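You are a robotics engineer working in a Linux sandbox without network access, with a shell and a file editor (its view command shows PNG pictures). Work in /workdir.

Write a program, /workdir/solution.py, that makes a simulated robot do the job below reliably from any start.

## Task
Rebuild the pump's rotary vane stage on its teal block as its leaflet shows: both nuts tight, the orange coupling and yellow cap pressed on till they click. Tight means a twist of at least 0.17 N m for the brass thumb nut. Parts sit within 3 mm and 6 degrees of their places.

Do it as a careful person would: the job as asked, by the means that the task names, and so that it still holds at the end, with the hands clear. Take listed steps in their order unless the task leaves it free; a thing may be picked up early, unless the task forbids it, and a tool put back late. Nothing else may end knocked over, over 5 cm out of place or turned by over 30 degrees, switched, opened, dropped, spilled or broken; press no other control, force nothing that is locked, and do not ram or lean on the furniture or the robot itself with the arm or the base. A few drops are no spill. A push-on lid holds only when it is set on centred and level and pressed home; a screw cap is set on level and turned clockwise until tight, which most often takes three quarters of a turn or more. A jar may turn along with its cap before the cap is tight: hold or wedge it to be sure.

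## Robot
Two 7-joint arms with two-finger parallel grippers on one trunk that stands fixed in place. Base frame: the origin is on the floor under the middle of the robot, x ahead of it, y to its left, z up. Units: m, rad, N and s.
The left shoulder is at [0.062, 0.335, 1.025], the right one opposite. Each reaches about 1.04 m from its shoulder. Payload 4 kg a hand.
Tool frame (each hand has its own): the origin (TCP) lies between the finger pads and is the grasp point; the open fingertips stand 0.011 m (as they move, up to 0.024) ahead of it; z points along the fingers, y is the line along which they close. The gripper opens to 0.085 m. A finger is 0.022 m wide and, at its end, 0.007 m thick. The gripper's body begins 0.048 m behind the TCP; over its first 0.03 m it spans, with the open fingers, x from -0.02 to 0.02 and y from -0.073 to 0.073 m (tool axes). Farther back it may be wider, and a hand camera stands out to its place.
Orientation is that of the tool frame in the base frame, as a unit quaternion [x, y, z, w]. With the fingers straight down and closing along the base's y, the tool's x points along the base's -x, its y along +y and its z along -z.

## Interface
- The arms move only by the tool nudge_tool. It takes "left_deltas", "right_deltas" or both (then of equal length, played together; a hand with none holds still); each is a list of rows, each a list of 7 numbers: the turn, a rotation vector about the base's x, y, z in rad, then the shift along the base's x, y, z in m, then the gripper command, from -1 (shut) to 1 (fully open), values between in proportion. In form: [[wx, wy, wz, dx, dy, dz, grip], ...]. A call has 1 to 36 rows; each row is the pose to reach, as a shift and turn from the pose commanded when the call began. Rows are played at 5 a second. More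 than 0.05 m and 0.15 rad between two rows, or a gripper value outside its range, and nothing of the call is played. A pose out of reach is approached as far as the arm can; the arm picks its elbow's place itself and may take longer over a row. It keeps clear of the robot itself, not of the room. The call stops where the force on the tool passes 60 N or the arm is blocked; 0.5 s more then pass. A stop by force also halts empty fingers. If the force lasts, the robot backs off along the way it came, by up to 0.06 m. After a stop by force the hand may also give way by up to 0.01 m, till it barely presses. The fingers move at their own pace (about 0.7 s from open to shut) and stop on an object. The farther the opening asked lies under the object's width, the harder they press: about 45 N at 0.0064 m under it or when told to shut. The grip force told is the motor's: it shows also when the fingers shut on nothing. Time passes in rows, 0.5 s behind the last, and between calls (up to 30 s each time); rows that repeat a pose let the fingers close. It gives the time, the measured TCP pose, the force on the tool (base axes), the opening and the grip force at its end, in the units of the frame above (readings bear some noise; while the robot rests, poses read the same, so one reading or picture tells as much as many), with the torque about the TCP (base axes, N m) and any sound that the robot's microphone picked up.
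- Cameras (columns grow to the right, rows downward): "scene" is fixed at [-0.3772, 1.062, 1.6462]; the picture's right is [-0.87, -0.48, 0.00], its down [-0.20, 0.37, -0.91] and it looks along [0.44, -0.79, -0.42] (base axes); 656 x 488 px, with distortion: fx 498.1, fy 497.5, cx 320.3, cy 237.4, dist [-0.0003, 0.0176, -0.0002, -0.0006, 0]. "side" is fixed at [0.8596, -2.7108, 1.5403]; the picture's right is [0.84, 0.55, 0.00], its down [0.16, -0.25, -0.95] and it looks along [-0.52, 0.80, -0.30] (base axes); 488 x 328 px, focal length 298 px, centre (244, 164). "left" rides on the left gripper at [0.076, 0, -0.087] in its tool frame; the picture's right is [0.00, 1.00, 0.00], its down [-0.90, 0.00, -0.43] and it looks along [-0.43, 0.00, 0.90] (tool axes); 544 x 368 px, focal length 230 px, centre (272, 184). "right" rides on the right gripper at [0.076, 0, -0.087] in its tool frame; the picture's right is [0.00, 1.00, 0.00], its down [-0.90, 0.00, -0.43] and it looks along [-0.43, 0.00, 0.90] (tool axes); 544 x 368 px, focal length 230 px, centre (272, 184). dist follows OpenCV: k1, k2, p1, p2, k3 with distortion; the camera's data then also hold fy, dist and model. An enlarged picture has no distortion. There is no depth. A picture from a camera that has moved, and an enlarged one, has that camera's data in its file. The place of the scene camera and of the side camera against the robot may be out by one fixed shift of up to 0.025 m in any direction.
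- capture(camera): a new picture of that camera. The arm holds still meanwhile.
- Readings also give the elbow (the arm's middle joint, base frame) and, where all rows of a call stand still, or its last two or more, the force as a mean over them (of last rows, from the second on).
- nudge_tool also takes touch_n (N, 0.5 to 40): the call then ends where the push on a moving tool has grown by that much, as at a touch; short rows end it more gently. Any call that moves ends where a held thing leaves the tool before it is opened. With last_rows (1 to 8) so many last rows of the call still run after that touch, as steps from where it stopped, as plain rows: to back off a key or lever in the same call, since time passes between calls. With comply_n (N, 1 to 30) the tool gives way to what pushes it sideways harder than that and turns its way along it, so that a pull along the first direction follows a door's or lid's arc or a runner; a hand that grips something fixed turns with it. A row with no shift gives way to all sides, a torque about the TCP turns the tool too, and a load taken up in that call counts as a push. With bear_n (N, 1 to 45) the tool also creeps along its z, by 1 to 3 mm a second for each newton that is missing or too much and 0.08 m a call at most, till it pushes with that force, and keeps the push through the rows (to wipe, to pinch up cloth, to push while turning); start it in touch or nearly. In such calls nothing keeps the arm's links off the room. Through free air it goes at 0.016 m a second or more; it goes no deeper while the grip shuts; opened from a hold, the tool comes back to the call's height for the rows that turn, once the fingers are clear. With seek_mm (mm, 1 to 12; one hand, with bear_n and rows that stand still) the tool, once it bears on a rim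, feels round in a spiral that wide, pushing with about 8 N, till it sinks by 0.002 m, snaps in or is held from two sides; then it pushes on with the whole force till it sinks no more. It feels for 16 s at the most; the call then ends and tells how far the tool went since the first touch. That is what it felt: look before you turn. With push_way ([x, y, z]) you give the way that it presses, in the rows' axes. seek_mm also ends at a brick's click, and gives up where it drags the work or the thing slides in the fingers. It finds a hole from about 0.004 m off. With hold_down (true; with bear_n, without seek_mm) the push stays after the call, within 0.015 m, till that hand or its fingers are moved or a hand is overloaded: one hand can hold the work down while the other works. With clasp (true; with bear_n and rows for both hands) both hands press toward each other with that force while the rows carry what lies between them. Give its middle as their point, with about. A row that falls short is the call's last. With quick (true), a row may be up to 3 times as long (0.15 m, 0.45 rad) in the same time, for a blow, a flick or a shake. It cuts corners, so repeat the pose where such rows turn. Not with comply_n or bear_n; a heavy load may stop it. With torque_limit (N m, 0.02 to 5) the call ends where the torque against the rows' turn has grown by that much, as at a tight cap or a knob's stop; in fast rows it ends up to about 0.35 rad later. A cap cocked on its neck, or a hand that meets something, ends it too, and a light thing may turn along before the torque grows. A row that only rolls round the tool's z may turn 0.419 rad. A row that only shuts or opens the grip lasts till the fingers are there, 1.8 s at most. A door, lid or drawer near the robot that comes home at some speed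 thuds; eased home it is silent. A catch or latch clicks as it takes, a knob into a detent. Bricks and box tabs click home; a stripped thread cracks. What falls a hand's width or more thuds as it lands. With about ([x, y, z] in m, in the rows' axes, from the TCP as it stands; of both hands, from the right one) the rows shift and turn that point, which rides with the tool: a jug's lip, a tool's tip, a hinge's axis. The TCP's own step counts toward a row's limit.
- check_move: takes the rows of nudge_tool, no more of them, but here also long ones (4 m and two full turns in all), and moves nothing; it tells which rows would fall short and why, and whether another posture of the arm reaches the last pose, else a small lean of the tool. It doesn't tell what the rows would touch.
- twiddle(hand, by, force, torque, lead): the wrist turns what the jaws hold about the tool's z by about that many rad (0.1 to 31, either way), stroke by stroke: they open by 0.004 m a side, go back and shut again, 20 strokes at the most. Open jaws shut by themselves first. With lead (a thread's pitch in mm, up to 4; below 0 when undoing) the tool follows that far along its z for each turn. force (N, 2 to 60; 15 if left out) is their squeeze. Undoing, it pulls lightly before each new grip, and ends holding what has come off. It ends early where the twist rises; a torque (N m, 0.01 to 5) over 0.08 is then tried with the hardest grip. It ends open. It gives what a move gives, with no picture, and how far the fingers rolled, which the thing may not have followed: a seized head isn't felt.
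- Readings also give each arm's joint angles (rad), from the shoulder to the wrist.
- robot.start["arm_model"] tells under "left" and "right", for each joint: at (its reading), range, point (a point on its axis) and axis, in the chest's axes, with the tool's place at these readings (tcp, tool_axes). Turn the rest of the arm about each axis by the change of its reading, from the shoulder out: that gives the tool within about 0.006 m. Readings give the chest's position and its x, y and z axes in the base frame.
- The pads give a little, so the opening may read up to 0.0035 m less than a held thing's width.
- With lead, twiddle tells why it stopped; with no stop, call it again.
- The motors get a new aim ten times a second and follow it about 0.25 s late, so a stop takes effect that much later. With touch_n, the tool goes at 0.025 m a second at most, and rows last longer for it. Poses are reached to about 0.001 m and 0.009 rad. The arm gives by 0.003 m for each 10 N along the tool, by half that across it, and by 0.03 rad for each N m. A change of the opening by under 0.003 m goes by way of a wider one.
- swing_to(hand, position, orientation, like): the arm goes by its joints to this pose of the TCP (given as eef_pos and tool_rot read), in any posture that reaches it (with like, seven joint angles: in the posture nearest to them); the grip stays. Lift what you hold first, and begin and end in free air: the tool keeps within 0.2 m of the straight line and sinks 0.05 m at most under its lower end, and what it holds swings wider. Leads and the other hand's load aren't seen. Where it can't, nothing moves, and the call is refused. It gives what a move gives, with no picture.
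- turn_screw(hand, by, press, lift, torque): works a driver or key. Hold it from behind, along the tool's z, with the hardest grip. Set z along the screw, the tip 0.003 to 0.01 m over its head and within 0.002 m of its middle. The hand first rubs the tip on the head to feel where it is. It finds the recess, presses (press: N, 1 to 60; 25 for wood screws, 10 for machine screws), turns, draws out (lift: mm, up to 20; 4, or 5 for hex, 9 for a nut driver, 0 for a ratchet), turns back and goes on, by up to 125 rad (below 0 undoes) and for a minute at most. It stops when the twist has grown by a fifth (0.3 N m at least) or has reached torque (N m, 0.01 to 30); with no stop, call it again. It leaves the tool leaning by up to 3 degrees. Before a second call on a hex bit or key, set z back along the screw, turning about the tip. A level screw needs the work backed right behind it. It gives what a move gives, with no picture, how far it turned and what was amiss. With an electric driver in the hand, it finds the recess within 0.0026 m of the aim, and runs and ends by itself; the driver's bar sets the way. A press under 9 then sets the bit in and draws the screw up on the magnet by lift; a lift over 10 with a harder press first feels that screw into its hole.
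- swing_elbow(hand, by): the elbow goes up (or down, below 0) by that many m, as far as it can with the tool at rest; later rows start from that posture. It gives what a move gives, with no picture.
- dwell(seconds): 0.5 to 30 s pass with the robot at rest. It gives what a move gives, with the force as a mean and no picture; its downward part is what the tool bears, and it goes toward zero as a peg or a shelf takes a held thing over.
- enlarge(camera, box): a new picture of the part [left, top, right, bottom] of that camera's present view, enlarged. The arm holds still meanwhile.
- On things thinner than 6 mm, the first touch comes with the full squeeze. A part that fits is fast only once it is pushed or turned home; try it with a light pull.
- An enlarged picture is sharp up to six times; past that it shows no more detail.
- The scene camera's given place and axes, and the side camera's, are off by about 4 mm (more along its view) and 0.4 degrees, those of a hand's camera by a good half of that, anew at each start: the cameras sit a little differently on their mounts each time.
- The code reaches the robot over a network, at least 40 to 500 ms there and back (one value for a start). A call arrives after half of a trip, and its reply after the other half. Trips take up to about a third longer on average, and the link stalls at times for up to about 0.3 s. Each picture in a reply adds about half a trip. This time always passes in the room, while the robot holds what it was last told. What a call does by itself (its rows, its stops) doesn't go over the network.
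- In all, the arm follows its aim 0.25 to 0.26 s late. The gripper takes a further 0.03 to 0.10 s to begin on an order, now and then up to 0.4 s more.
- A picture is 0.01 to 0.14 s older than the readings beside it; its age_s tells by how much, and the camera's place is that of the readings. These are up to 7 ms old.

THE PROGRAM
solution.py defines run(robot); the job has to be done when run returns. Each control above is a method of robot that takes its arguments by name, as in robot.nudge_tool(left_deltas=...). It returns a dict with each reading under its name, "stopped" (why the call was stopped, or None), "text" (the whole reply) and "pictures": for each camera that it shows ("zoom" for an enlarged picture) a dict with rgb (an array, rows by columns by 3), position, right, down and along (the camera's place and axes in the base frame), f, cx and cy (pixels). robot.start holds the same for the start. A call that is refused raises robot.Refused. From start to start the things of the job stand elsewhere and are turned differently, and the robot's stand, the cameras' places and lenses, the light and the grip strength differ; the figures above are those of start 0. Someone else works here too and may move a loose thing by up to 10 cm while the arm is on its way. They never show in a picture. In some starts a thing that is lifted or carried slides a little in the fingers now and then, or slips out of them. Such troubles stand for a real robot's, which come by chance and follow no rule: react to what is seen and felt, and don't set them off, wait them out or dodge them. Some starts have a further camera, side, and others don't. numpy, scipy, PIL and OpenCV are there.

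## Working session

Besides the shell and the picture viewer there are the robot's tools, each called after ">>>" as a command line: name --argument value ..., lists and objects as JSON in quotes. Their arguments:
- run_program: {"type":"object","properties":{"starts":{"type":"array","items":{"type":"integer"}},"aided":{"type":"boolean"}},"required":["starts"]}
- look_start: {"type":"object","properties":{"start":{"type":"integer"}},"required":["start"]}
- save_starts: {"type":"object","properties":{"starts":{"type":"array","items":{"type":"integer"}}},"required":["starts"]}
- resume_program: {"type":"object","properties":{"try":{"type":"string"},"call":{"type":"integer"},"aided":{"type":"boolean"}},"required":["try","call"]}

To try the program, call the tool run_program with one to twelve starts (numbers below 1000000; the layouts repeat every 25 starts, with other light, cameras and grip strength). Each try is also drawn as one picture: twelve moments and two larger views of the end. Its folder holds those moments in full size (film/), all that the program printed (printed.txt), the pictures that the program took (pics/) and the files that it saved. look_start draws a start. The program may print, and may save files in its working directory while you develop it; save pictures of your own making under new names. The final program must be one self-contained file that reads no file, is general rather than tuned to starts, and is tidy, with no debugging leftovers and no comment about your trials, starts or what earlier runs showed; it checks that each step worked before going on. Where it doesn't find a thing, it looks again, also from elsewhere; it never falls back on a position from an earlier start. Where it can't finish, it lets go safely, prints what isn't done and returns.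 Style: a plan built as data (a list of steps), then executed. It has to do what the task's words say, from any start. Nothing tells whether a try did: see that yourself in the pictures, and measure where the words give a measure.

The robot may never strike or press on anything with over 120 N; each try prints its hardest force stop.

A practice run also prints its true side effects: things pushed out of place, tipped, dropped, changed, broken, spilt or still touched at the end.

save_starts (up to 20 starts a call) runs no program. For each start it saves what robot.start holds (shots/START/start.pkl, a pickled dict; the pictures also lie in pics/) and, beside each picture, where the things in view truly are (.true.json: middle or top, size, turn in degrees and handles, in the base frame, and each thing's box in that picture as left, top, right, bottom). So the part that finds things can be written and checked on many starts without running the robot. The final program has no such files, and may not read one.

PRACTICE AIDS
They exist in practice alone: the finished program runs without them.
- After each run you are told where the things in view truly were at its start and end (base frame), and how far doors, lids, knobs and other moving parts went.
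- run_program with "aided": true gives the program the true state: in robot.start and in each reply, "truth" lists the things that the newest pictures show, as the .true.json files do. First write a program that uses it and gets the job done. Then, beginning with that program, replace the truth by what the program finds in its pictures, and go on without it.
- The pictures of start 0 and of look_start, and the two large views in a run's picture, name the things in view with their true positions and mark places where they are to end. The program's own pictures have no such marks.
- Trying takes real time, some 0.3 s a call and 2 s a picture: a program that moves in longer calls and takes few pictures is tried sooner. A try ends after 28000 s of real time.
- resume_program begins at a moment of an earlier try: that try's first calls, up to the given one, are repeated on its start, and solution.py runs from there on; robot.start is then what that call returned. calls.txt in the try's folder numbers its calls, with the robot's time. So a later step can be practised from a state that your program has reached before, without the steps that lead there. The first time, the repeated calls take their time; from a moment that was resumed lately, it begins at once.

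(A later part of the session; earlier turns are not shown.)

```bash
cd /workdir; cat src/40_arm.py src/50_bench.py
```

```text
# ---------------------------------------------------------------------------- moving

UPPER_ARM, FOREARM, WRIST_TO_TCP = 0.4208, 0.3144, 0.3095
LONGEST_SPAN, SHORTEST_SPAN, MOST_TWIST = 0.724, 0.28, 145 * DEG
FINGERS_DOWN = frame(turn=(np.pi, 0, 0))


def pointing(heading, lean=0.0):
    """Fingers down with the camera on the side of heading, the fingertips leant that way."""
    return yawed(heading) @ frame(turn=(0, -lean, 0)) @ FINGERS_DOWN


def heading_of(pose):
    return bearing(pose[:3, 1]) + np.pi / 2


class Arm:
    """One arm with its gripper and camera.

    Poses are those that the camera's pictures tell; the arm's own readings are shifted to agree
    with them. The joints come to rest in small steps, so aim averages over nearby resting poses.
    """

    def __init__(self, robot, side):
        self.robot, self.side, self.reply = robot, side, robot.start
        self.sign = 1 if side == "left" else -1
        joints = robot.start["arm_model"][side]["point"]
        self.shoulder = np.array(robot.start["chest position"]) + (*joints[0][:2], joints[1][2])
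        self.lens = robot.start["pictures"][side]
        self.mount, self.calibrated, self.parked = CAMERA, False, False
        self.bias, self.opening, self.clicks = np.zeros(3), WIDEST, 0
        self.load, self.hold = None, None       # the thing that it holds, and its pose in the tool frame
        self.aim, self.rests = self.pose, 1

    def reading(self, name):
        return np.array(self.reply[f"{self.side}_{name}"], float)

    @property
    def pose(self):
        return frame(self.reading("eef_pos") + self.bias, Rotation.from_quat(self.reading("tool_rot")).as_rotvec())

    @property
    def width(self):
        return float(np.clip(self.reading("width"), 0, WIDEST))

    @property
    def force(self):
        return self.reading("contact_force")

    # -- what it can reach

    def to_wrist(self, pose):
        return pose[:3, 3] - WRIST_TO_TCP * pose[:3, 2] - self.shoulder

    def twist(self, pose):
        """The hand's heading against the arm's; the last joint is in mid range at 0."""
        return wrap(heading_of(pose) - bearing(self.to_wrist(pose)))

    def strain(self, pose):
        """How awkward this pose is with the elbow up: about 0 when easy, infinite out of reach."""
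        wrist = self.to_wrist(pose)
        span, twist = np.sqrt(wrist @ wrist), abs(self.twist(pose))
        if not (np.hypot(*wrist[:2]) > SHORTEST_SPAN and span < LONGEST_SPAN and twist < MOST_TWIST):
            return np.inf
        out = wrist / span
        along = (UPPER_ARM ** 2 - FOREARM ** 2 + span ** 2) / (2 * span)
        elbow = along * out + np.sqrt(UPPER_ARM ** 2 - along ** 2) * unit(UP - out[2] * out)
        forearm, level = (wrist - elbow) / FOREARM, unit(wrist * (1, 1, 0))
        under = forearm[2] * level - (forearm @ level) * UP
        if forearm @ pose[:3, 2] < np.cos(110 * DEG) or under @ pose[:3, 2] < 0.15:
            return np.inf
        return 0.3 * (twist / MOST_TWIST) ** 2 + (twist / MOST_TWIST) ** 8 + max(0, span - 0.69, 0.4 - span) * 15

    def drawn_in(self, pose, spare=0.0):
        """The pose, shifted level by as much as it takes to bring it into reach."""
        wrist = self.to_wrist(pose)
        out, most = length(wrist[:2]), np.sqrt(max((LONGEST_SPAN + spare) ** 2 - wrist[2] ** 2, 0.1))
        return frame(wrist * (1, 1, 0) * (np.clip(out, SHORTEST_SPAN - 0.02, most) / out - 1)) @ pose

    def hang(self, *poses):
        """How far the hand and its load reach below the TCP in these poses and between them."""
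        corners = [piece.corners for piece in hand_pieces(0)]
        corners += [carry(self.hold, self.load.kind.shape.corners)] if self.load else []
        return max((np.vstack(corners) @ -pose[2, :3]).max() for pose in (FINGERS_DOWN, *poses))

    # -- motions

    def call(self, control, **arguments):
        try:
            self.reply = getattr(self.robot, control)(**arguments)
        except self.robot.Refused as refusal:
            raise Trouble(f"the {self.side} arm refused {control}: {refusal}") from refusal
        self.clicks += any(sound in str(self.reply.get("heard")) for sound in ("snap", "click"))
        if self.load:
            self.load.pose = self.pose @ self.hold
            if self.width < 2 * MM or "left the tool" in str(self.reply["stopped"]):
                load, self.load = self.load, None
                self.rebase()
                raise Gone(load, "has slipped out of the fingers")
        return self.reply

    def play(self, poses, free=True, **options):
        """Runs through these poses in one call; tells whether it got to the end."""
        start, goal, grip = self.aim, poses[-1], 2 * self.opening / WIDEST - 1
        rows = [[*map(float, (*turn_between(start, pose), *(pose - start)[:3, 3], grip))] for pose in poses]
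        reply = self.call("nudge_tool", **{f"{self.side}_deltas": rows}, **options)
        if "out of reach" in reply["text"]:
            self.rebase()
            raise Trouble(f"the {self.side} arm fell short of a pose")
        way = (goal - start)[:3, 3]
        if reply["stopped"] and "row's line" in reply["text"] and length(way) > 0:
            self.aim = frame(unit(way) * (unit(way) @ (self.pose - goal)[:3, 3])) @ goal
        elif reply["stopped"] or "bear_n" in options or "comply_n" in options:
            self.rebase()
        else:
            self.aim = goal
            if free:
                far = length(way) > 0.06 or length(turn_between(start, goal)) > 0.15
                self.rests = 1 if far else min(self.rests + 1, 5)
                self.aim = about(goal[:3, 3], (self.pose - goal)[:3, 3] / self.rests,
                                 turn_between(goal, self.pose) / min(self.rests, 2)) @ goal
        return not reply["stopped"]

    def rebase(self):
        self.aim, self.rests = self.pose, 1

    def line(self, goal, stride):
        """Poses straight from the present aim to goal, at most stride apart."""
        start = self.aim
        way, turn = (goal - start)[:3, 3], turn_between(start, goal)
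        count = int(np.clip(np.ceil(max(length(way) / stride, length(turn) / 0.08)), 1, 36))
        return [about(start[:3, 3], way * k / count, turn * k / count) @ start for k in range(1, count + 1)]

    def shift(self, goal, stride=0.015, free=True):
        if not self.play(self.line(goal, stride), free):
            raise Trouble(f"the {self.side} hand was stopped: {self.reply['stopped']}")

    def feel(self, goal, force, stride=0.002):
        """Goes straight toward goal till the push grows by force; tells whether it got there."""
        return self.play(self.line(goal, stride), False, touch_n=force)

    def swing(self, start, goal, twist):
        """Close poses from start to goal that turn the way the last joint allows and stay in reach."""
        sweep = wrap(bearing(self.to_wrist(goal)) - bearing(self.to_wrist(start))) + self.twist(goal) - twist
        lean = turn_between(start, yawed(-sweep) @ goal)
        poses = []
        for share in np.linspace(0, 1, 241)[1:]:
            pose = yawed(sweep * share) @ frame(turn=lean * share) @ start
            pose[:3, 3] = start[:3, 3] + share * (goal - start)[:3, 3]
            poses.append(self.drawn_in(pose, 0.004))
        return poses

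    def travel(self, goal, height, stride=0.04):
        """Goes up to at least this height of the TCP, across, and down to goal."""
        start = self.aim
        joint = -self.sign * self.reading("joint angles")[6]
        twist = joint + wrap(self.twist(start) - joint)
        over = [raised(pose, max(0, height - pose[2, 3])) for pose in (start, goal)]
        legs = [self.swing(start, over[0], self.twist(start)), self.swing(*over, twist),
                self.swing(over[1], goal, self.twist(goal))]
        rows = [start]
        for leg in legs:
            gaps = [max(length((b - a)[:3, 3]) / stride, np.linalg.norm((b - a)[:3, :3]) / 0.19)
                    for a, b in zip([rows[-1]] + leg, leg)]
            way = np.cumsum(gaps)
            if way[-1] > 0.02:
                pace = np.cumsum([0.4] + [1] * int(way[-1] + 0.1) + [0.4, 0.15])
                rows += [leg[min(k, len(leg) - 1)] for k in np.searchsorted(way, pace / pace[-1] * way[-1])]
        rows = rows[1:-1] + [goal]
        for first in range(0, len(rows), 22):
            if not self.play(rows[first:first + 22], first + 22 >= len(rows)):
                raise Trouble(f"the {self.side} hand was stopped: {self.reply['stopped']}")
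            self.rests = 0 if first + 22 < len(rows) else self.rests
        self.parked = False

    def grip(self, opening):
        self.opening = float(np.clip(opening, 0, WIDEST))
        self.play([self.aim], False)

    # -- pictures

    def view(self, points=None):
        """A picture, enlarged to hold these points if any are given."""
        if points is None:
            picture = self.robot.capture(camera=self.side)["pictures"][self.side]
        else:
            seen = carry(inverse(self.pose @ self.mount), points)
            size = np.array(self.lens["rgb"].shape[1::-1])
            pixels = seen[:, :2] / np.maximum(seen[:, 2:], 0.01) * self.lens["f"] + size / 2
            low, high = np.clip(pixels.min(0), 0, size), np.clip(pixels.max(0), 0, size)
            half = size / 2 * np.clip(((high - low) / size).max(), 0.2, 1)
            middle = np.clip((low + high) / 2, half, size - half)
            box = [int(round(edge)) for edge in (*(middle - half), *(middle + half))]
            picture = self.robot.enlarge(camera=self.side, box=box)["pictures"]["zoom"]
        view = View(picture, self)
        self.bias = view.tool[:3, 3] - self.reading("eef_pos")
        if self.load:
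            self.load.pose = view.tool @ self.hold
        return view

    def close_up(self, things, margin):
        corners = np.vstack([thing.corners for thing in things])
        return self.view(np.vstack([corners + (x, y, 0) for x in (-margin, margin) for y in (-margin, margin)]))

    def vantage(self, point, distance, twist=0.0, sight=0.0, lean=0.0):
        """A pose that has point this far from the camera, sight off the tool's axis toward the
        fingers. The hand leans outward by lean, or by as much more as it needs to get there."""
        away = bearing(point - self.shoulder)
        for more in np.r_[0:50:5, -5:-30:-5] * DEG:
            pose = yawed(away) @ frame(turn=(0, -lean - more, 0)) @ pointing(twist)
            ahead = CAMERA[:3, 3] + distance * np.array([-np.sin(sight), 0, np.cos(sight)])
            pose[:3, 3] = point - pose[:3, :3] @ ahead
            if self.strain(pose) < 1.5:
                return pose
        return None


# ---------------------------------------------------------------------------- finding things

GOOD_FIT, FAIR_FIT = 0.7, 0.6                       # to find a thing, and to see it where it is expected
BENCH_HEIGHTS = (0.75, 0.80, 0.70, 0.85, 0.65)      # where the block is sought till the table is measured
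HEADROOM = 0.11                                     # above the table, for all that is carried across it
# Where to look, against the place that is searched: x, y, the hand's twist (degrees), the camera's distance.
LOOKOUTS = ((0, 0, 0, 0.43), (0.15, -0.12, 0, 0.4), (-0.16, 0, 0, 0.4), (0, 0, 70, 0.3), (0, 0.2, -40, 0.43),
            (0, 0, -70, 0.3), (-0.1, -0.34, -40, 0.43))


def seat(x, y, z):
    return frame(np.array([x, y, z]) * MM)


class Bench:
    """Where the things are, as far as the hand cameras have shown it."""

    def __init__(self, robot, kinds):
        self.arms = [Arm(robot, side) for side in ("left", "right")]
        self.block, self.stand = Thing(BLOCK), Thing(STAND)
        self.things = [self.block, self.stand]
        self.things += [Thing(kind) for kind in sorted(kinds, key=lambda kind: -kind.shape.radius)]
        self.table = BENCH_HEIGHTS[0]
        self.ground = []                    # points at which things were seen to stand on the table
        self.mirages = []                   # what looked like a part from afar and was none from close by
        self.clutter = np.zeros((0, 3))     # points of the table at which something unknown showed

    @property
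    def assembly(self):
        return [self.block] + [thing for thing in self.things if thing.fitted]

    def known(self, *but):
        return [thing for thing in self.things if thing.pose is not None and thing not in but]

    def loose(self, kind):
        return [thing for thing in self.things if thing.kind is kind and not thing.fitted]

    @staticmethod
    def move(things, motion):
        for thing in things:
            thing.pose = motion @ thing.pose

    # -- getting about

    def park(self, arm):
        if not arm.parked:
            away = arm.sign * 35 * DEG
            place = arm.shoulder + (0.34 * np.cos(away), 0.34 * np.sin(away), 0.03)
            arm.travel(frame(place) @ pointing(away), self.table + 0.25)
            arm.parked = True

    def go_over(self, arm, goal):
        """Takes the hand to goal, or as far above it as keeps it clear of everything on the table."""
        for other in self.arms:
            if other is not arm:
                self.park(other)
        height = self.table + HEADROOM + arm.hang(arm.aim, goal)
        arm.travel(arm.drawn_in(raised(goal, max(0, height - goal[2, 3]))), height, 0.03 if arm.load else 0.04)

    def nearest_arms(self, point):
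        return sorted(self.arms, key=lambda arm: abs(length((point - arm.shoulder)[:2]) - 0.5) + 0.12 * arm.parked)

    def visit(self, point, distance, twist=0.0, sight=15 * DEG, lean=0.0, arms=None):
        """Takes a camera to where it sees point; gives its arm, or None if none gets there."""
        for arm in arms or self.nearest_arms(point):
            pose = arm.vantage(point, distance, twist, sight, lean)
            if pose is not None:
                arm.opening = arm.opening if arm.load else WIDEST
                self.go_over(arm, pose)
                return arm
        return None

    def tour(self, thing, arms):
        """Takes a camera to one side of the thing after another, those from which most of it shows first."""
        others, sides, visited = self.known(thing), [], []
        points = thing.corners[thing.corners[:, 2] > thing.middle[2]] + 0.5 * MM * UP
        for rank, arm in enumerate(arms):
            for twist in np.arange(-125, 126, 25) * DEG:
                pose = arm.vantage(thing.middle, 0.23, twist, 26 * DEG)
                if pose is not None:
                    eye = carry(pose, CAMERA[:3, 3])
                    ray = unit(eye - thing.middle)
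                    hidden = np.any([other.hides(points, eye) for other in others], axis=0).mean()
                    slant = abs(ray @ thing.pose[:3, 1]) if thing.kind is VANE else length(ray[:2])
                    cost = 3 * hidden + 3 * abs(slant - 0.45) + 0.6 * rank + 0.1 * abs(twist - arm.twist(arm.aim))
                    sides.append((cost, arm, pose, ray))
        for _, arm, pose, ray in sorted(sides, key=lambda side: side[0]):
            if all(length(ray - other) > 0.4 for other in visited):
                visited.append(ray)
                arm.opening = WIDEST
                self.go_over(arm, pose)
                yield arm

    def overviews(self, centre):
        """Pictures of the table from one place after another."""
        for x, y, twist, distance in LOOKOUTS:
            point = np.array([centre[0] + x, centre[1] + y, self.table])
            arm = self.visit(point, distance, twist * DEG, 19 * DEG, 15 * DEG)
            if arm:
                yield arm.view()

    # -- looking

    def refit(self, arm, things, reach, span, sink=MM):
        """Takes a close look at things that move as one; tells whether they showed about where they were."""
        view = arm.close_up(things, reach + 3 * MM)
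        fit = fit_level(things, view, self.known(*things), reach, span, sink)
        if fit.quality >= FAIR_FIT:
            self.move(things, fit.motion)
        return fit.quality >= FAIR_FIT

    def judge(self, thing, pose, view, others, reach, sink):
        """How well the thing shows near this pose, either way round, and where."""
        kind, verdicts = thing.kind, []
        riders = moved(self.assembly[1:], inverse(thing.pose)) if thing is self.block and thing.pose is not None else []
        lying = abs(pose[2, 2]) < 0.7
        span = 15 * DEG if lying else 90 * DEG if kind is ROTOR else 5 * DEG
        for flip in (0, np.pi) if kind.dot or lying else (0,):
            guess = about(carry(pose, kind.shape.middle), turn=flip * UP) @ pose
            things = moved([Thing(kind, np.eye(4))] + riders, guess)
            fit = fit_level(things, view, others, reach, span, sink)
            first, *rest = moved(things, fit.motion)
            taken = any(length(first.middle - other.middle) < 0.7 * min(kind.shape.radius, other.kind.shape.radius)
                        for other in others + self.mirages)
            whole = view.shows(first.corners).mean() > 0.8 or view.arm.load
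            verdicts.append((fit.quality * tint(first, view, others + rest) if whole and not taken else 0.0, first.pose))
        return max(verdicts, key=lambda verdict: verdict[0])

    def guesses(self, thing, view, others, sink):
        """Poses at which the thing may be: where it last was, in the stand, then where the picture suggests."""
        kind = thing.kind
        if thing.pose is not None:
            yield thing.pose
        if self.stand in others:
            yield from (self.stand.pose @ seat(*berth) for berth in kind.berths)
        falls = (UPRIGHT,) if thing.last_seen is None else (UPRIGHT, *kind.falls)
        for level in BENCH_HEIGHTS if self.block.pose is None else [self.table]:
            poses = [landed(Thing(kind, pose), view.eye, others)
                     for fall in falls for pose in sweep(kind, kind.rest(fall), view, level, 7)]
            verdicts = [self.judge(thing, pose, view, others, 0.012, sink) for pose in poses
                        if thing is self.block or length(pose[:3, 3] - self.block.middle) < 0.55]
            yield from [pose for merit, pose in sorted(verdicts, key=lambda verdict: -verdict[0]) if merit > 0.45][:4]

    def spot(self, thing, view, others):
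        """Looks for the thing in an overview and in enlargements of it; tells whether it was found."""
        kind, sink = thing.kind, 0.03 if self.block.pose is None else 2 * MM
        for guess in self.guesses(thing, view, others, sink):
            if view.shows(Thing(kind, guess).corners).mean() < (0.3 if view.arm.load else 0.8):
                continue
            close = view.arm.close_up([Thing(kind, guess)], 0.012)
            merit, pose = self.judge(thing, guess, close, others, 0.008, sink)
            if thing.last_seen is not None and 0.2 < merit < GOOD_FIT:
                pose = fit_askew(Thing(kind, pose), [close], others)
                merit = support([Thing(kind, pose)], close, others) * tint(Thing(kind, pose), close, others)
            if merit >= GOOD_FIT:
                if thing is self.block and thing.pose is not None:
                    self.move(self.assembly, pose @ inverse(thing.pose))
                thing.pose = pose
                self.ground.append(thing.middle[:2])
                return True
        return False

    def find_block(self):
        hands = np.mean([arm.pose[:3, 3] for arm in self.arms], axis=0) + (0.08, 0, 0)
        for view in self.overviews(hands if self.block.pose is None else self.block.middle):
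            if self.spot(self.block, view, []):
                self.table = self.block.pose[2, 3]
                return
        raise Trouble("the teal block does not show from anywhere")

    def check_block(self, arm):
        """Makes sure of the block's place from where the hand is, or else from elsewhere; tells whether it stayed."""
        if self.refit(arm, self.assembly, 0.005, 1.5 * DEG):
            return True
        if not self.spot(self.block, arm.view(), [arm.load] if arm.load else []):
            self.find_block()
        return False

    def calibrate(self, arm):
        """Finds how the camera sits on the hand from pictures of the block taken from several sides."""
        sides = [(-90, 0, 10, 0.25), (-45, 25, 22, 0.3), (0, 0, 0, 0.2), (45, -15, 20, 0.25), (90, 0, 10, 0.22)]
        views, sightings = [], []
        for twist, lean, sight, distance in sides[::-1] if arm.twist(arm.aim) > 0 else sides:
            if self.visit(self.block.middle, distance, twist * DEG, sight * DEG, lean * DEG, [arm]):
                view, others = arm.close_up(self.assembly, 0.012), self.known(*self.assembly)
                fit = fit_level(self.assembly, view, others, 0.014, 2 * DEG, 6 * MM)
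                if fit.quality < 0.55:
                    self.find_block()
                    raise Trouble("the block is no longer where it was")
                views.append(view)
                sightings.append((moved(self.assembly, fit.motion), others))
        if len(views) >= 3:
            arm.mount, pose = solve_mount(views, sightings, arm.mount)
            self.move(self.assembly, pose @ inverse(self.block.pose))
            self.table = pose[2, 3]
        arm.calibrated = True

    def survey(self, kinds, centre):
        """Looks anew for all that is loose, till things of these kinds are found; gives those that are not."""
        sure, missing = [], kinds
        for view in self.overviews(centre):
            for thing in sorted(self.things, key=lambda thing: thing.last_seen is not None):
                if thing in sure:
                    continue
                if self.spot(thing, view, sure) or thing is self.block:
                    sure += self.assembly if thing is self.block else [thing]
                elif thing.pose is not None and view.shows(thing.corners).mean() > 0.8:
                    thing.pose = None
            self.note_clutter(view)
            missing = list(Counter(kinds) - Counter(thing.kind for thing in sure if not thing.fitted))
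            if not missing:
                break
        for thing in sure:
            if thing.last_seen is not None and not thing.fitted:
                self.examine(thing)
        return missing

    def examine(self, thing):
        """Finds from close by, and from two sides, how a thing lies that had gone astray."""
        kind, others = thing.kind, self.known(thing)
        arm = self.nearest_arms(thing.middle)[0]
        if not arm.calibrated:
            self.calibrate(arm)
        views = [arm.close_up([thing], 0.02) for _ in islice(self.tour(thing, [arm]), 2)]
        if not views:
            return
        level = thing.corners[:, 2].min()
        guesses = [pose for fall in (UPRIGHT, *kind.falls) for pose in sweep(kind, kind.rest(fall), views[0], level, 1)]
        verdicts = []
        for guess in (thing.pose, *guesses):
            ghost = Thing(kind, self.judge(thing, guess, views[0], others, 0.008, 2 * MM)[1])
            flat = refine([ghost], views, others, np.eye(4), np.array([0.01, 0.01, 0.003, 0, 0, 0.1])).motion @ ghost.pose
            for pose, favour in ((flat, 1.15), (fit_askew(ghost, views, others), 1.0)):
                verdicts.append((favour * sum(evidence(Thing(kind, pose), view, others) for view in views), pose))
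        worth, thing.pose = max(verdicts, key=lambda verdict: verdict[0])
        if worth > 0:
            thing.last_seen = None
        else:
            self.mirages.append(Thing(kind, thing.pose))
            thing.pose = None

    def note_clutter(self, view):
        busy = length(view.grain(1.0))[::3, ::3] > 0.45
        points = view.onto(3.0 * np.argwhere(busy)[:, ::-1], self.table)
        points = points[(length(points - self.block.middle) < 0.6) & view.shows(points, self.known(), 0.012)]
        kept = self.clutter[~view.shows(self.clutter)] if len(self.clutter) else self.clutter
        self.clutter = np.vstack([kept, points])

    # -- room for the hand

    def clearance(self, but):
        """A function that tells by how much the hand, in a pose and opened so far, clears all but one thing."""
        things = self.known(but)
        cloud = np.vstack([thing.cloud for thing in things])

        def gap(tool, opening):
            pieces = hand_pieces(round(opening / MM))
            points = carry(inverse(tool), cloud[length(cloud - tool[:3, 3]) < 0.17])
            corners = carry(tool, np.vstack([piece.corners for piece in pieces]))
            gaps = [piece.outside(points).min(initial=1.0) for piece in pieces]
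            gaps += [thing.outside(corners).min() for thing in things
                     if length(thing.middle - tool[:3, 3]) < thing.kind.shape.radius + 0.17]
            return min(*gaps, corners[:, 2].min() - self.table + MM)
        return gap

    def risk(self, tool, opening):
        """A cost for the hand being low over something of unknown height."""
        near = self.clutter[length((self.clutter - tool[:3, 3])[:, :2]) < 0.17]
        for height, cost in ((0.025, 3.0), (0.07, 1.0), (0.135, 0.25)):
            points = carry(inverse(tool), near + height * UP)
            if sum((piece.outside(points) < 4 * MM).sum() for piece in hand_pieces(round(opening / MM))) > 2:
                return cost
        return 0.0

    def free_spots(self, thing, arm):
        """Bare points of the table, between places where things stood, at which the arm works well."""
        ground = np.array(self.ground)
        spots = np.vstack([(share * ground[:, None] + (1 - share) * ground).reshape(-1, 2) for share in (0.5, 0.25)])
        spots = np.insert(np.unique(np.round(spots / 0.015) * 0.015, axis=0), 2, self.table, axis=1)
        taken = np.vstack([self.clutter] + [other.cloud for other in self.known(thing)])
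        room = cKDTree(taken[:, :2]).query(spots[:, :2])[0] - thing.kind.shape.radius
        room[np.any([t.outside(spots + 5 * MM * UP) < 0 for t in self.known(thing)], axis=0)] = 0
        awkward = np.maximum(0, abs(length((spots - arm.shoulder)[:, :2]) - 0.53) - 0.08)
        cost = 20 * np.maximum(0, 0.05 - room) + 8 * awkward + length(spots - thing.middle)
        return [spots[k] for k in np.argsort(cost) if room[k] > 0.02][:3]
```

```bash
cd /workdir; cat src/60_fitter.py src/70_plan.py
```

```text
# ---------------------------------------------------------------------------- handling things

TRIES = 7
TIGHTENING, PITCH = 0.25, 1.0                       # N m and mm, for the thumb nuts
LEANS = np.array([0, 8, -8, 16, -16, 24, -24, 32, -32, 40]) * DEG
SPARE_TO_TAKE, SPARE_TO_LEAVE = 0.014, 0.008        # how much wider than the thing the fingers open
# How far (mm) the fingertips reach past the point that they pinch and stand beside it, the firmest first.
PINCHES = ((9, 0), (6, 0), (3, 0), (3, 5), (3, -5), (1.5, 7), (1.5, -7), (0.5, 9.5), (0.5, -9.5))


@dataclass
class Grasp:
    tool: np.ndarray        # the tool's pose in the thing's frame
    width: float
    cost: float


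def proper_grasps(thing):
    """Ways to hold a thing from above such that the fingers stay clear of where it is to sit."""
    kind = thing.kind
    for turn, lean, side in product(np.arange(0, 360, 180 if kind.sided else 15) * DEG, LEANS,
                                    (-1, 1) if kind.aside else (0,)):
        tool = pointing(turn, lean)
        off = side * kind.aside if kind.aside else 8 * np.sin(lean)
        rise = (5 if kind.aside else 11) * abs(np.sin(lean))
        tip = carry(yawed(turn, (0, kind.hub, kind.floor)), (off, 0, rise)) * MM
        tool[:3, 3] = tip - fingertip(kind.width * MM) * tool[:3, 2]
        if (thing.pose @ tool)[2, 2] < -0.45 and abs((thing.pose @ tool)[2, 1]) < 0.5:
            yield Grasp(tool, kind.width * MM, abs(lean) * (2 if lean > 0 else 3) + 2 * abs((thing.pose @ tool)[2, 1]))


def makeshift_grasps(thing):
    """Ways to hold a fallen thing with a slanting hand, so that it can be turned upright."""
    kind, axis = thing.kind, thing.pose[:3, 2]
    if kind.sided:
        closings = [(thing.pose[:3, k], kind.shape.size[k]) for k in (0, 1) if abs(thing.pose[2, k]) < 0.5]
    elif abs(axis[2]) < 0.95:
        closings = [(unit(np.cross(UP, axis)), kind.width * MM)]
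    else:
        closings = [(pose[:3, 1], kind.width * MM) for pose in alike(thing.pose, 30 * DEG)[:6]]
    waist = carry(thing.pose, np.array([0, kind.hub, kind.waist]) * MM)
    for (line, width), sign, lean, (rank, (past, beside)) in product(
            closings, (1, -1), np.array([0, 20, -20, 35, -30, -38, 45, 52, 60]) * DEG, enumerate(PINCHES)):
        if width < WIDEST - SPARE_TO_TAKE:
            across = unit(np.cross(UP, sign * line))
            tool = frame(waist)
            tool[:3, :3] = np.column_stack([across, sign * line, np.cross(across, sign * line)])
            tool = tool @ frame(turn=(0, lean, 0)) @ frame((beside * MM, 0, past * MM - fingertip(width)))
            yield Grasp(inverse(thing.pose) @ tool, width, 0.35 * rank + lean ** 2)


def centred(kind, hold):
    """A vane lies flat between the pads, which is surer than what the picture tells of it."""
    if kind is VANE:
        middle, face = carry(hold, kind.shape.middle), hold[:3, abs(hold[1, :3]).argmax()]
        return about(middle, (0, -middle[1], 0), np.cross(face, (0, np.sign(face[1]), 0))) @ hold
    return hold


def alike(pose, period):
    """All the poses in which a thing with this period looks as it does in this one."""
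    return [pose @ yawed(turn) for turn in np.arange(0, 2 * np.pi - 0.01, period or 15 * DEG)]


class Fitter:
    """Carries out the steps of a plan."""

    def __init__(self, robot, plan):
        self.kinds = [step.kind for step in plan]
        self.bench = Bench(robot, self.kinds)

    def prepare(self):
        bench = self.bench
        bench.find_block()
        with suppress(Trouble):
            bench.calibrate(bench.nearest_arms(bench.block.middle)[0])
        for kind in bench.survey([STAND] + self.kinds, bench.block.middle):
            print(f"Not seen so far: {kind.name}")

    # -- choosing how

    def best_goal(self, arm, hold, width, goals, short, gap, limit=np.inf):
        """Of these poses for a thing held so, the cost of the one that suits the arm best, and that one."""
        back = inverse(hold)
        tools = [raised(goal @ back, short + 2 * MM) for goal in goals]
        if not tools or tools[0][2, 2] > -0.45:
            return limit, None
        strains = [max(arm.strain(tool), arm.strain(raised(tool, 0.055))) for tool in tools]
        best = limit, None
        for k in np.argsort(strains):
            if strains[k] >= best[0]:
                break
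            room = gap(tools[k], width)
            room = min(room, gap(tools[k], width + SPARE_TO_LEAVE)) if room > MM else room
            if room > MM:
                cost = strains[k] + max(0, 1 - room / (3.5 * MM)) + self.bench.risk(tools[k], width)
                best = min(best, (cost, goals[k]), key=lambda pair: pair[0])
        return best

    def choose(self, thing, grasps, goals, short=0.0):
        """The arm and grasp that serve best to bring the thing to one of goals(arm), or None."""
        gap = self.bench.clearance(thing)
        options = [(grasp.cost + 0.15 * arm.parked + 0.1 * (not arm.calibrated)
                    + max(arm.strain(thing.pose @ grasp.tool), arm.strain(raised(thing.pose @ grasp.tool, 0.055))),
                    arm, grasp) for grasp in grasps for arm in self.bench.arms]
        wanted = {arm: goals(arm) for arm in self.bench.arms}
        least, choice = np.inf, None
        for cost, arm, grasp in sorted(options, key=lambda option: option[0]):
            if cost >= least:
                break
            tool = thing.pose @ grasp.tool
            room = min(gap(tool, grasp.width + SPARE_TO_TAKE), gap(tool, grasp.width)) + MM
            if room > 1.5 * MM:
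                cost += max(0, 1 - room / (5 * MM)) + self.bench.risk(tool, grasp.width + SPARE_TO_TAKE)
                more, goal = self.best_goal(arm, inverse(grasp.tool), grasp.width, wanted[arm], short, gap, least - cost)
                if goal is not None:
                    least, choice = cost + more, (arm, grasp)
        return choice

    # -- taking and leaving

    def take(self, thing, arm, grasp):
        """Closes the fingers on the thing where it lies."""
        bench = self.bench
        if not arm.calibrated:
            bench.calibrate(arm)
        arm.opening = grasp.width + SPARE_TO_TAKE
        tool = thing.pose @ grasp.tool
        bench.go_over(arm, tool)
        hover = thing.corners[:, 2].max() - tool[2, 3] + 0.036
        for reach, span, height in ((0.009, 8 * DEG, hover), (0.003, 4 * DEG, hover - 0.008)):
            if not bench.refit(arm, [thing], reach, span):
                raise Gone(thing, "does not show where it was")
            tool = thing.pose @ grasp.tool
            if not bench.risk(tool, arm.opening):
                arm.shift(raised(tool, height))
            elif not arm.feel(raised(tool, height), 5, 0.005):
                raise Gone(thing, "cannot be reached: the hand touched something beside it")
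        if not arm.feel(tool, 5, 0.005):
            if (arm.pose - tool)[2, 3] > 2.5 * MM:
                raise Gone(thing, "cannot be reached: the open fingers touched something")
            arm.shift(raised(arm.aim, MM), free=False)
        arm.grip(0)
        found = arm.width
        if not -3.5 * MM < found - grasp.width < 2 * MM:
            arm.grip(grasp.width + SPARE_TO_TAKE)
            raise Gone(thing, f"is not between the fingers, which shut to {found / MM:.0f} mm")
        view = arm.close_up([thing], 0.006)
        fit = fit_level([thing], view, bench.known(thing), 0.002, 2 * DEG)
        arm.load, arm.hold = thing, centred(thing.kind, inverse(view.tool) @ fit.motion @ thing.pose)

    def check_hold(self, arm):
        """Measures how the load sits in the fingers; tells whether that is as it was."""
        thing, before = arm.load, arm.hold
        view, others = arm.close_up([thing], 0.01), self.bench.known(thing)
        axes = view.tool[:3, :3]
        slack = np.array([MM, 0.3 * MM, MM, 0.005, 0.03, 0.03 if thing.kind.period else 0])
        fit = refine([thing], [view], others, np.eye(4), slack, axes)
        slid = search([thing], view, others, 0.008, np.outer(np.arange(-24, 25, 3) * DEG, axes[:, 1]), axes.T[::2])
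        anew = refine(moved([thing], slid), [view], others, np.eye(4), slack * (3, 1, 3, 1, 3, 1), axes)
        if anew.quality > fit.quality + 0.06:
            fit = Fit(anew.motion @ slid, anew.quality)
        if fit.quality < 0.45:
            raise Trouble(f"the {thing.kind.name} does not show in the fingers as it should")
        arm.hold = centred(thing.kind, inverse(view.tool) @ fit.motion @ thing.pose)
        corners = thing.kind.shape.corners
        return length(carry(arm.hold, corners) - carry(before, corners)).max() < 0.8 * MM

    def lift(self, arm, height):
        """Draws the load straight up, but does not pull on what is stuck."""
        goal = arm.drawn_in(raised(arm.aim, height))
        if not any(arm.feel(goal, 12, 0.005) for _ in range(3)):
            raise Trouble(f"the {arm.load.kind.name} does not come up")

    def lower(self, arm, goal, short):
        """Lowers the load toward goal, till it is short of it or sticks; gives the height that is left."""
        tool, left = goal @ inverse(arm.hold), np.inf
        for force in (5, 7, 9, 9, 9, 9):
            arrived = arm.feel(raised(tool, short - MM), force, 0.003)
            before, left = left, (arm.pose - tool)[2, 3] - short
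            if arrived or left < 1.2 * MM or before - left < 0.4 * MM:
                break
        if left > 2.2 * MM and self.check_hold(arm):
            arm.play([arm.aim] * 2, False, bear_n=10, seek_mm=3, push_way=[0, 0, -1])
            left = (arm.pose - tool)[2, 3] - short
        return left

    def release(self, arm):
        arm.load = None
        arm.grip(arm.width + SPARE_TO_LEAVE)
        arm.shift(arm.drawn_in(raised(arm.aim, 0.045)), 0.01)

    def on_table(self, thing, fall, arm):
        """Poses in which the thing may be put down; if it is to lie, so that the hand gets at it from its top."""
        poses = [yawed(turn, spot) @ thing.kind.rest(fall) for spot in self.bench.free_spots(thing, arm)
                 for turn in np.arange(0, 360, 30) * DEG]
        return [pose for pose in poses if abs(pose[2, 2]) > 0.9
                or arm.strain(frame(pose[:3, 3]) @ pointing(bearing(-pose[:, 2]), 55 * DEG)) < 1]

    def set_down(self, arm, falls):
        """Puts the load on the table so that it lies in the first of these ways that the hand allows."""
        bench, thing = self.bench, arm.load
        for fall in falls:
            _, goal = self.best_goal(arm, arm.hold, arm.width, self.on_table(thing, fall, arm), 0, bench.clearance(thing))
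            if goal is not None:
                break
        else:
            raise Trouble(f"there is no place to put the {thing.kind.name} down")
        bench.go_over(arm, goal @ inverse(arm.hold))
        for height in (0.015, -0.003):
            with suppress(Trouble):
                self.check_hold(arm)
            if not arm.feel(raised(goal @ inverse(arm.hold), height), 3, 0.004 if height > 0 else 0.002):
                break
        self.release(arm)

    def let_go(self):
        """After trouble, puts down what a hand still holds."""
        for arm in self.bench.arms:
            try:
                if arm.load:
                    self.lift(arm, max(0.005, self.bench.table + HEADROOM - arm.load.corners[:, 2].min()))
                    self.set_down(arm, (UPRIGHT, *arm.load.kind.falls))
            except Trouble as trouble:
                print(f"  {trouble}")
                with suppress(Trouble):
                    if arm.load:
                        arm.feel(raised(arm.aim, self.bench.table - arm.load.corners[:, 2].min()), 4, 0.005)
                        arm.load.lose()
                        self.release(arm)

    # -- fastening

    def screw_tight(self, arm, place):
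        """Runs the held nut down its stud till the twist is reached; tells whether it was."""
        if tilt_of(arm.pose @ FINGERS_DOWN) > 1.5 * DEG or length(arm.hold[:2, 3]) > 2 * MM:
            return False
        height, arm.load = (arm.load.pose - place)[2, 3], None
        for _ in range(5):
            reply = arm.call("twiddle", hand=arm.side, by=25, force=20, torque=TIGHTENING, lead=PITCH)
            height -= reply["fingers rolled"] / (2 * np.pi) * PITCH * MM
            if reply["stopped"] and height > 3 * MM:
                print("  the nut binds before it is down; it is turned back")
                reply = arm.call("twiddle", hand=arm.side, by=-2 * np.pi, force=20, lead=-PITCH) | {"stopped": None}
                height += PITCH * MM
            arm.rebase()
            if reply["stopped"]:
                return "torque asked" in reply["stopped"]
            arm.grip(NUT.width * MM + SPARE_TO_LEAVE)
            over = place[:3, 3] + (max(height, 0) + NUT.floor * MM + fingertip(NUT.width * MM)) * UP
            arm.shift(frame(over) @ pointing(heading_of(arm.aim)))
        return False

    def press_till_click(self, arm, place):
        """Presses the held part down, harder and harder, till it is heard to click; tells whether it was."""
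        for force in (13, 17, 21):
            if not arm.clicks:
                arm.play([arm.aim] * 8, False, bear_n=force, push_way=[float(part) for part in -place[:3, 2]])
        return arm.clicks > 0

    # -- one step

    def place_of(self, step):
        base = next(thing for thing in self.bench.assembly if thing.kind is step.base)
        return base.pose @ seat(*step.seat)

    def ways_in(self, step):
        """Poses in which the part may be set on, and how far short of them it may be let go, the best first."""
        place, kind = self.place_of(step), step.kind
        yield alike(place, kind.period), step.short * MM
        if step.slides_home:
            yield alike(place, kind.period), (step.entry - 5) * MM
        if kind is ROTOR:
            yield alike(place, 0), 0.0

    def locate(self, kind):
        """A loose thing of this kind; those whose places are not known are looked for."""
        bench = self.bench
        loose = bench.loose(kind)
        if any(thing.pose is None for thing in loose):
            last = [thing.last_seen for thing in loose if thing.last_seen is not None]
            bench.survey([kind] * len(loose), last[0] if last else bench.block.middle)
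        found = [thing for thing in loose if thing.pose is not None]
        if not found:
            raise Trouble(f"no {kind.name} shows from anywhere")
        return min(found, key=lambda thing: length(thing.middle - bench.block.middle))

    def next_move(self, step, thing):
        """How to take the part: the arm, the grasp, and how to put it down first if it cannot go in like that."""
        kind, proper = thing.kind, list(proper_grasps(thing))
        either = proper + (list(makeshift_grasps(thing)) if tilt_of(thing.pose) > 20 * DEG else [])
        direct = [(lambda arm, goals=goals: goals, short, None) for goals, short in self.ways_in(step)]
        upright, *lying = [(partial(self.on_table, thing, fall), 0.0, fall) for fall in (UPRIGHT, *kind.falls[:1])]
        stands_first = tilt_of(thing.pose) > 45 * DEG and kind not in (ROTOR, POPPET)
        for goals, short, fall in ([upright] + direct if stands_first else direct + [upright]) + lying:
            choice = self.choose(thing, either, goals, short)
            if choice:
                return *choice, fall
        raise Gone(thing, "lies where no hand gets at it")

    def fetch(self, step):
        """Takes a part up in a way that lets it be fitted; gives the arm that holds it."""
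        thing = self.locate(step.kind)
        for _ in range(4):
            arm, grasp, fall = self.next_move(step, thing)
            self.take(thing, arm, grasp)
            self.lift(arm, 0.022)
            if fall is None:
                return arm
            self.set_down(arm, (fall, *step.kind.falls))
        raise Gone(thing, "cannot be taken in a way that lets it go in")

    def line_up(self, arm, step):
        """Brings the load just over its place; gives the pose it is to have there and how far short to stop."""
        bench, entry = self.bench, step.entry * MM
        for _ in range(5):
            for goals, short in self.ways_in(step):
                _, goal = self.best_goal(arm, arm.hold, arm.width, goals, short + MM, bench.clearance(arm.load))
                if goal is not None:
                    break
            else:
                break
            turn = inverse(self.place_of(step)) @ goal
            if length((goal @ inverse(arm.hold) - arm.aim)[:2, 3]) > 0.01 or length(turn_between(arm.load.pose, goal)) > 0.6:
                bench.go_over(arm, raised(goal @ inverse(arm.hold), entry + 0.02))
            if not self.check_hold(arm) or not bench.check_block(arm):
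                continue
            arm.shift(raised(self.place_of(step) @ turn @ inverse(arm.hold), entry + 0.016))
            if not bench.check_block(arm):
                continue
            goal = self.place_of(step) @ turn
            for height in (0.009, 0.004):
                arm.shift(raised(goal @ inverse(arm.hold), entry + height))
            if self.check_hold(arm):
                arm.shift(raised(goal @ inverse(arm.hold), entry + 0.002))
                return goal, short
        raise Trouble(f"the {step.kind.name} cannot be lined up with its place as it is held")

    def insert(self, arm, step):
        """Sets the load on its place; if it sticks on the way, it is drawn out and lined up anew."""
        for _ in range(3):
            goal, short = self.line_up(arm, step)
            left = self.lower(arm, goal, short)
            if left < 2.2 * MM:
                return
            print(f"  the {step.kind.name} stopped {left / MM:.0f} mm short")
            self.lift(arm, max(0, step.entry * MM - short - left) + 0.012)
        raise Trouble(f"the {step.kind.name} does not go in")

    def sighting(self, arm, step, others):
        """The pose against its place in which the step's part shows there, or None if it does not."""
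        kind, place = step.kind, self.place_of(step)
        ghosts = [Thing(kind, raised(place, height * MM)) for height in np.arange(0, step.entry + 2, 3)]
        view, merits = arm.close_up(ghosts, 0.005), []
        turns = spins(90 * DEG if kind is ROTOR else 0, 4 * DEG)
        slack = np.array([(3 if kind is VANE else 0.4) * MM, 0.4 * MM, 2 * MM, 0.01, 0.01, 0.5 if kind.period else 0])
        for ghost in ghosts:
            motion = search([ghost], view, others, MM, turns, place[:3, :2].T * slack[:2, None] / MM)
            fit = refine([ghost], [view], others, motion, slack, place[:3, :3], (4, 3, 2, 2))
            ghost.pose = fit.motion @ ghost.pose
            merits.append(fit.quality * tint(ghost, view, others))
            if merits[-1] > 0.88:
                break
        return inverse(place) @ ghosts[np.argmax(merits)].pose if max(merits) >= FAIR_FIT else None

    def inspect(self, arm, step, thing):
        """Looks at the step's place, from up to three sides; tells whether the part sits right.

        The thing gets the pose in which it shows there, or none if it is not there at all.
        """
        bench, kind, offs = self.bench, step.kind, []
        arms = [arm] if arm else bench.nearest_arms(bench.block.middle)
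        thing.pose = self.place_of(step)
        for looker in islice(chain([arm] if arm and kind is not VANE else [], bench.tour(thing, arms)), 3 if arm else 2):
            bench.check_block(looker)
            off = self.sighting(looker, step, bench.known(thing))
            if off is not None:
                turn = wrap(bearing(off[:, 0]), kind.period) if kind.period else 0.0
                if abs(off[2, 3]) < 2 * MM and tilt_of(off) < 3 * DEG and abs(turn) < 3 * DEG:
                    thing.pose = self.place_of(step) @ yawed(turn, (*off[:2, 3], 0))
                    return True
                offs.append(off)
                if len(offs) == 2:
                    break
        thing.pose = self.place_of(step) @ offs[-1] if offs else None
        return False

    def finish(self, arm, step, thing):
        """Goes over a part till it is seen to sit right and has been fastened; tells whether it is there at all."""
        kind, fastened = step.kind, not step.fasten
        for _ in range(4):
            if arm:
                fastened = not step.fasten or step.fasten(self, arm, self.place_of(step))
                thing.last_seen = thing.middle
                self.release(arm)
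            if self.inspect(arm, step, thing) and fastened:
                thing.fitted = True
                return True
            if thing.pose is None:
                return False
            place = self.place_of(step)
            goal = min(alike(place, kind.period or DEG), key=lambda pose: np.linalg.norm(pose - thing.pose))
            grasps = [grasp for grasp in proper_grasps(thing) if kind is not NUT or grasp.cost < 0.1]
            choice = self.choose(thing, grasps, lambda arm: [goal], step.short * MM)
            if choice is None:
                break
            arm = choice[0]
            self.take(thing, *choice)
            if kind.period or (thing.pose - place)[2, 3] > (step.short + 2) * MM:
                self.lower(arm, goal, step.short * MM)
        if arm and arm.load:
            self.release(arm)
        raise Trouble(f"the {kind.name} is on its place, but " + ("does not sit right" if fastened else "is not fastened"))

    def perform(self, step):
        bench = self.bench
        for arm in bench.arms:
            arm.clicks = 0
        for _ in range(TRIES):
            try:
                astray = [thing for thing in bench.loose(step.kind)
                          if thing.pose is None or length((thing.pose - self.place_of(step))[:2, 3]) < 0.004]
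                if astray and self.finish(None, step, astray[0]):
                    return
                arm = self.fetch(step)
                self.insert(arm, step)
                if self.finish(arm, step, arm.load):
                    return
                print(f"  the {step.kind.name} does not show on its place")
            except Trouble as trouble:
                print(f"  {trouble}")
                self.let_go()
        raise Trouble(f"{TRIES} tries did not do it")


# ---------------------------------------------------------------------------- the plan

@dataclass
class Step:
    words: str
    kind: Kind
    base: Kind              # the thing against which its seat is given
    seat: tuple             # mm
    entry: float            # mm above the seat at which the part first meets its guide
    short: float = 0.0      # mm above the seat at which the setting-on ends
    slides_home: bool = False   # once in its guide, it goes home by its own weight
    fasten: Callable = None


PLAN = [
    Step("stator over the studs", STATOR, BLOCK, (0, 0, 24), entry=45),
    Step("rotor into the stator", ROTOR, BLOCK, (0, SHAFT, 12), entry=41),
    Step("first vane into its slot", VANE, ROTOR, (14.3, 0, 12), entry=28, short=16, slides_home=True),
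    Step("second vane into its slot", VANE, ROTOR, (-14.3, 0, 12), entry=28, short=16, slides_home=True),
    Step("cover on, red dot to red dot", COVER, BLOCK, (0, 0, 52), entry=32),
    Step("first nut on and tight", NUT, BLOCK, (STUD, 0, 60), entry=9, short=6, fasten=Fitter.screw_tight),
    Step("second nut on and tight", NUT, BLOCK, (-STUD, 0, 60), entry=9, short=6, fasten=Fitter.screw_tight),
    Step("coupling pressed on the shaft", COUPLING, BLOCK, (0, SHAFT, 73), entry=11, short=1,
         fasten=Fitter.press_till_click),
    Step("strainer into IN", STRAINER, BLOCK, (-PORT, 0, 8), entry=16, slides_home=True),
    Step("poppet into OUT", POPPET, BLOCK, (PORT, 0, 26), entry=11, short=1, slides_home=True),
    Step("cap pressed on over the poppet", CAP, BLOCK, (PORT, 0, 24), entry=24, short=1,
         fasten=Fitter.press_till_click),
]


def run(robot):
    fitter, remaining = Fitter(robot, PLAN), list(PLAN)
    try:
        fitter.prepare()
        while remaining:
            fitter.perform(remaining[0])
            print(f"Done: {remaining.pop(0).words}")
    except Trouble as trouble:
        print(f"Gave up: {trouble}")
        print("Not done: " + "; ".join(step.words for step in remaining))
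    for arm in fitter.bench.arms:
        with suppress(Trouble):
            fitter.bench.park(arm)
```

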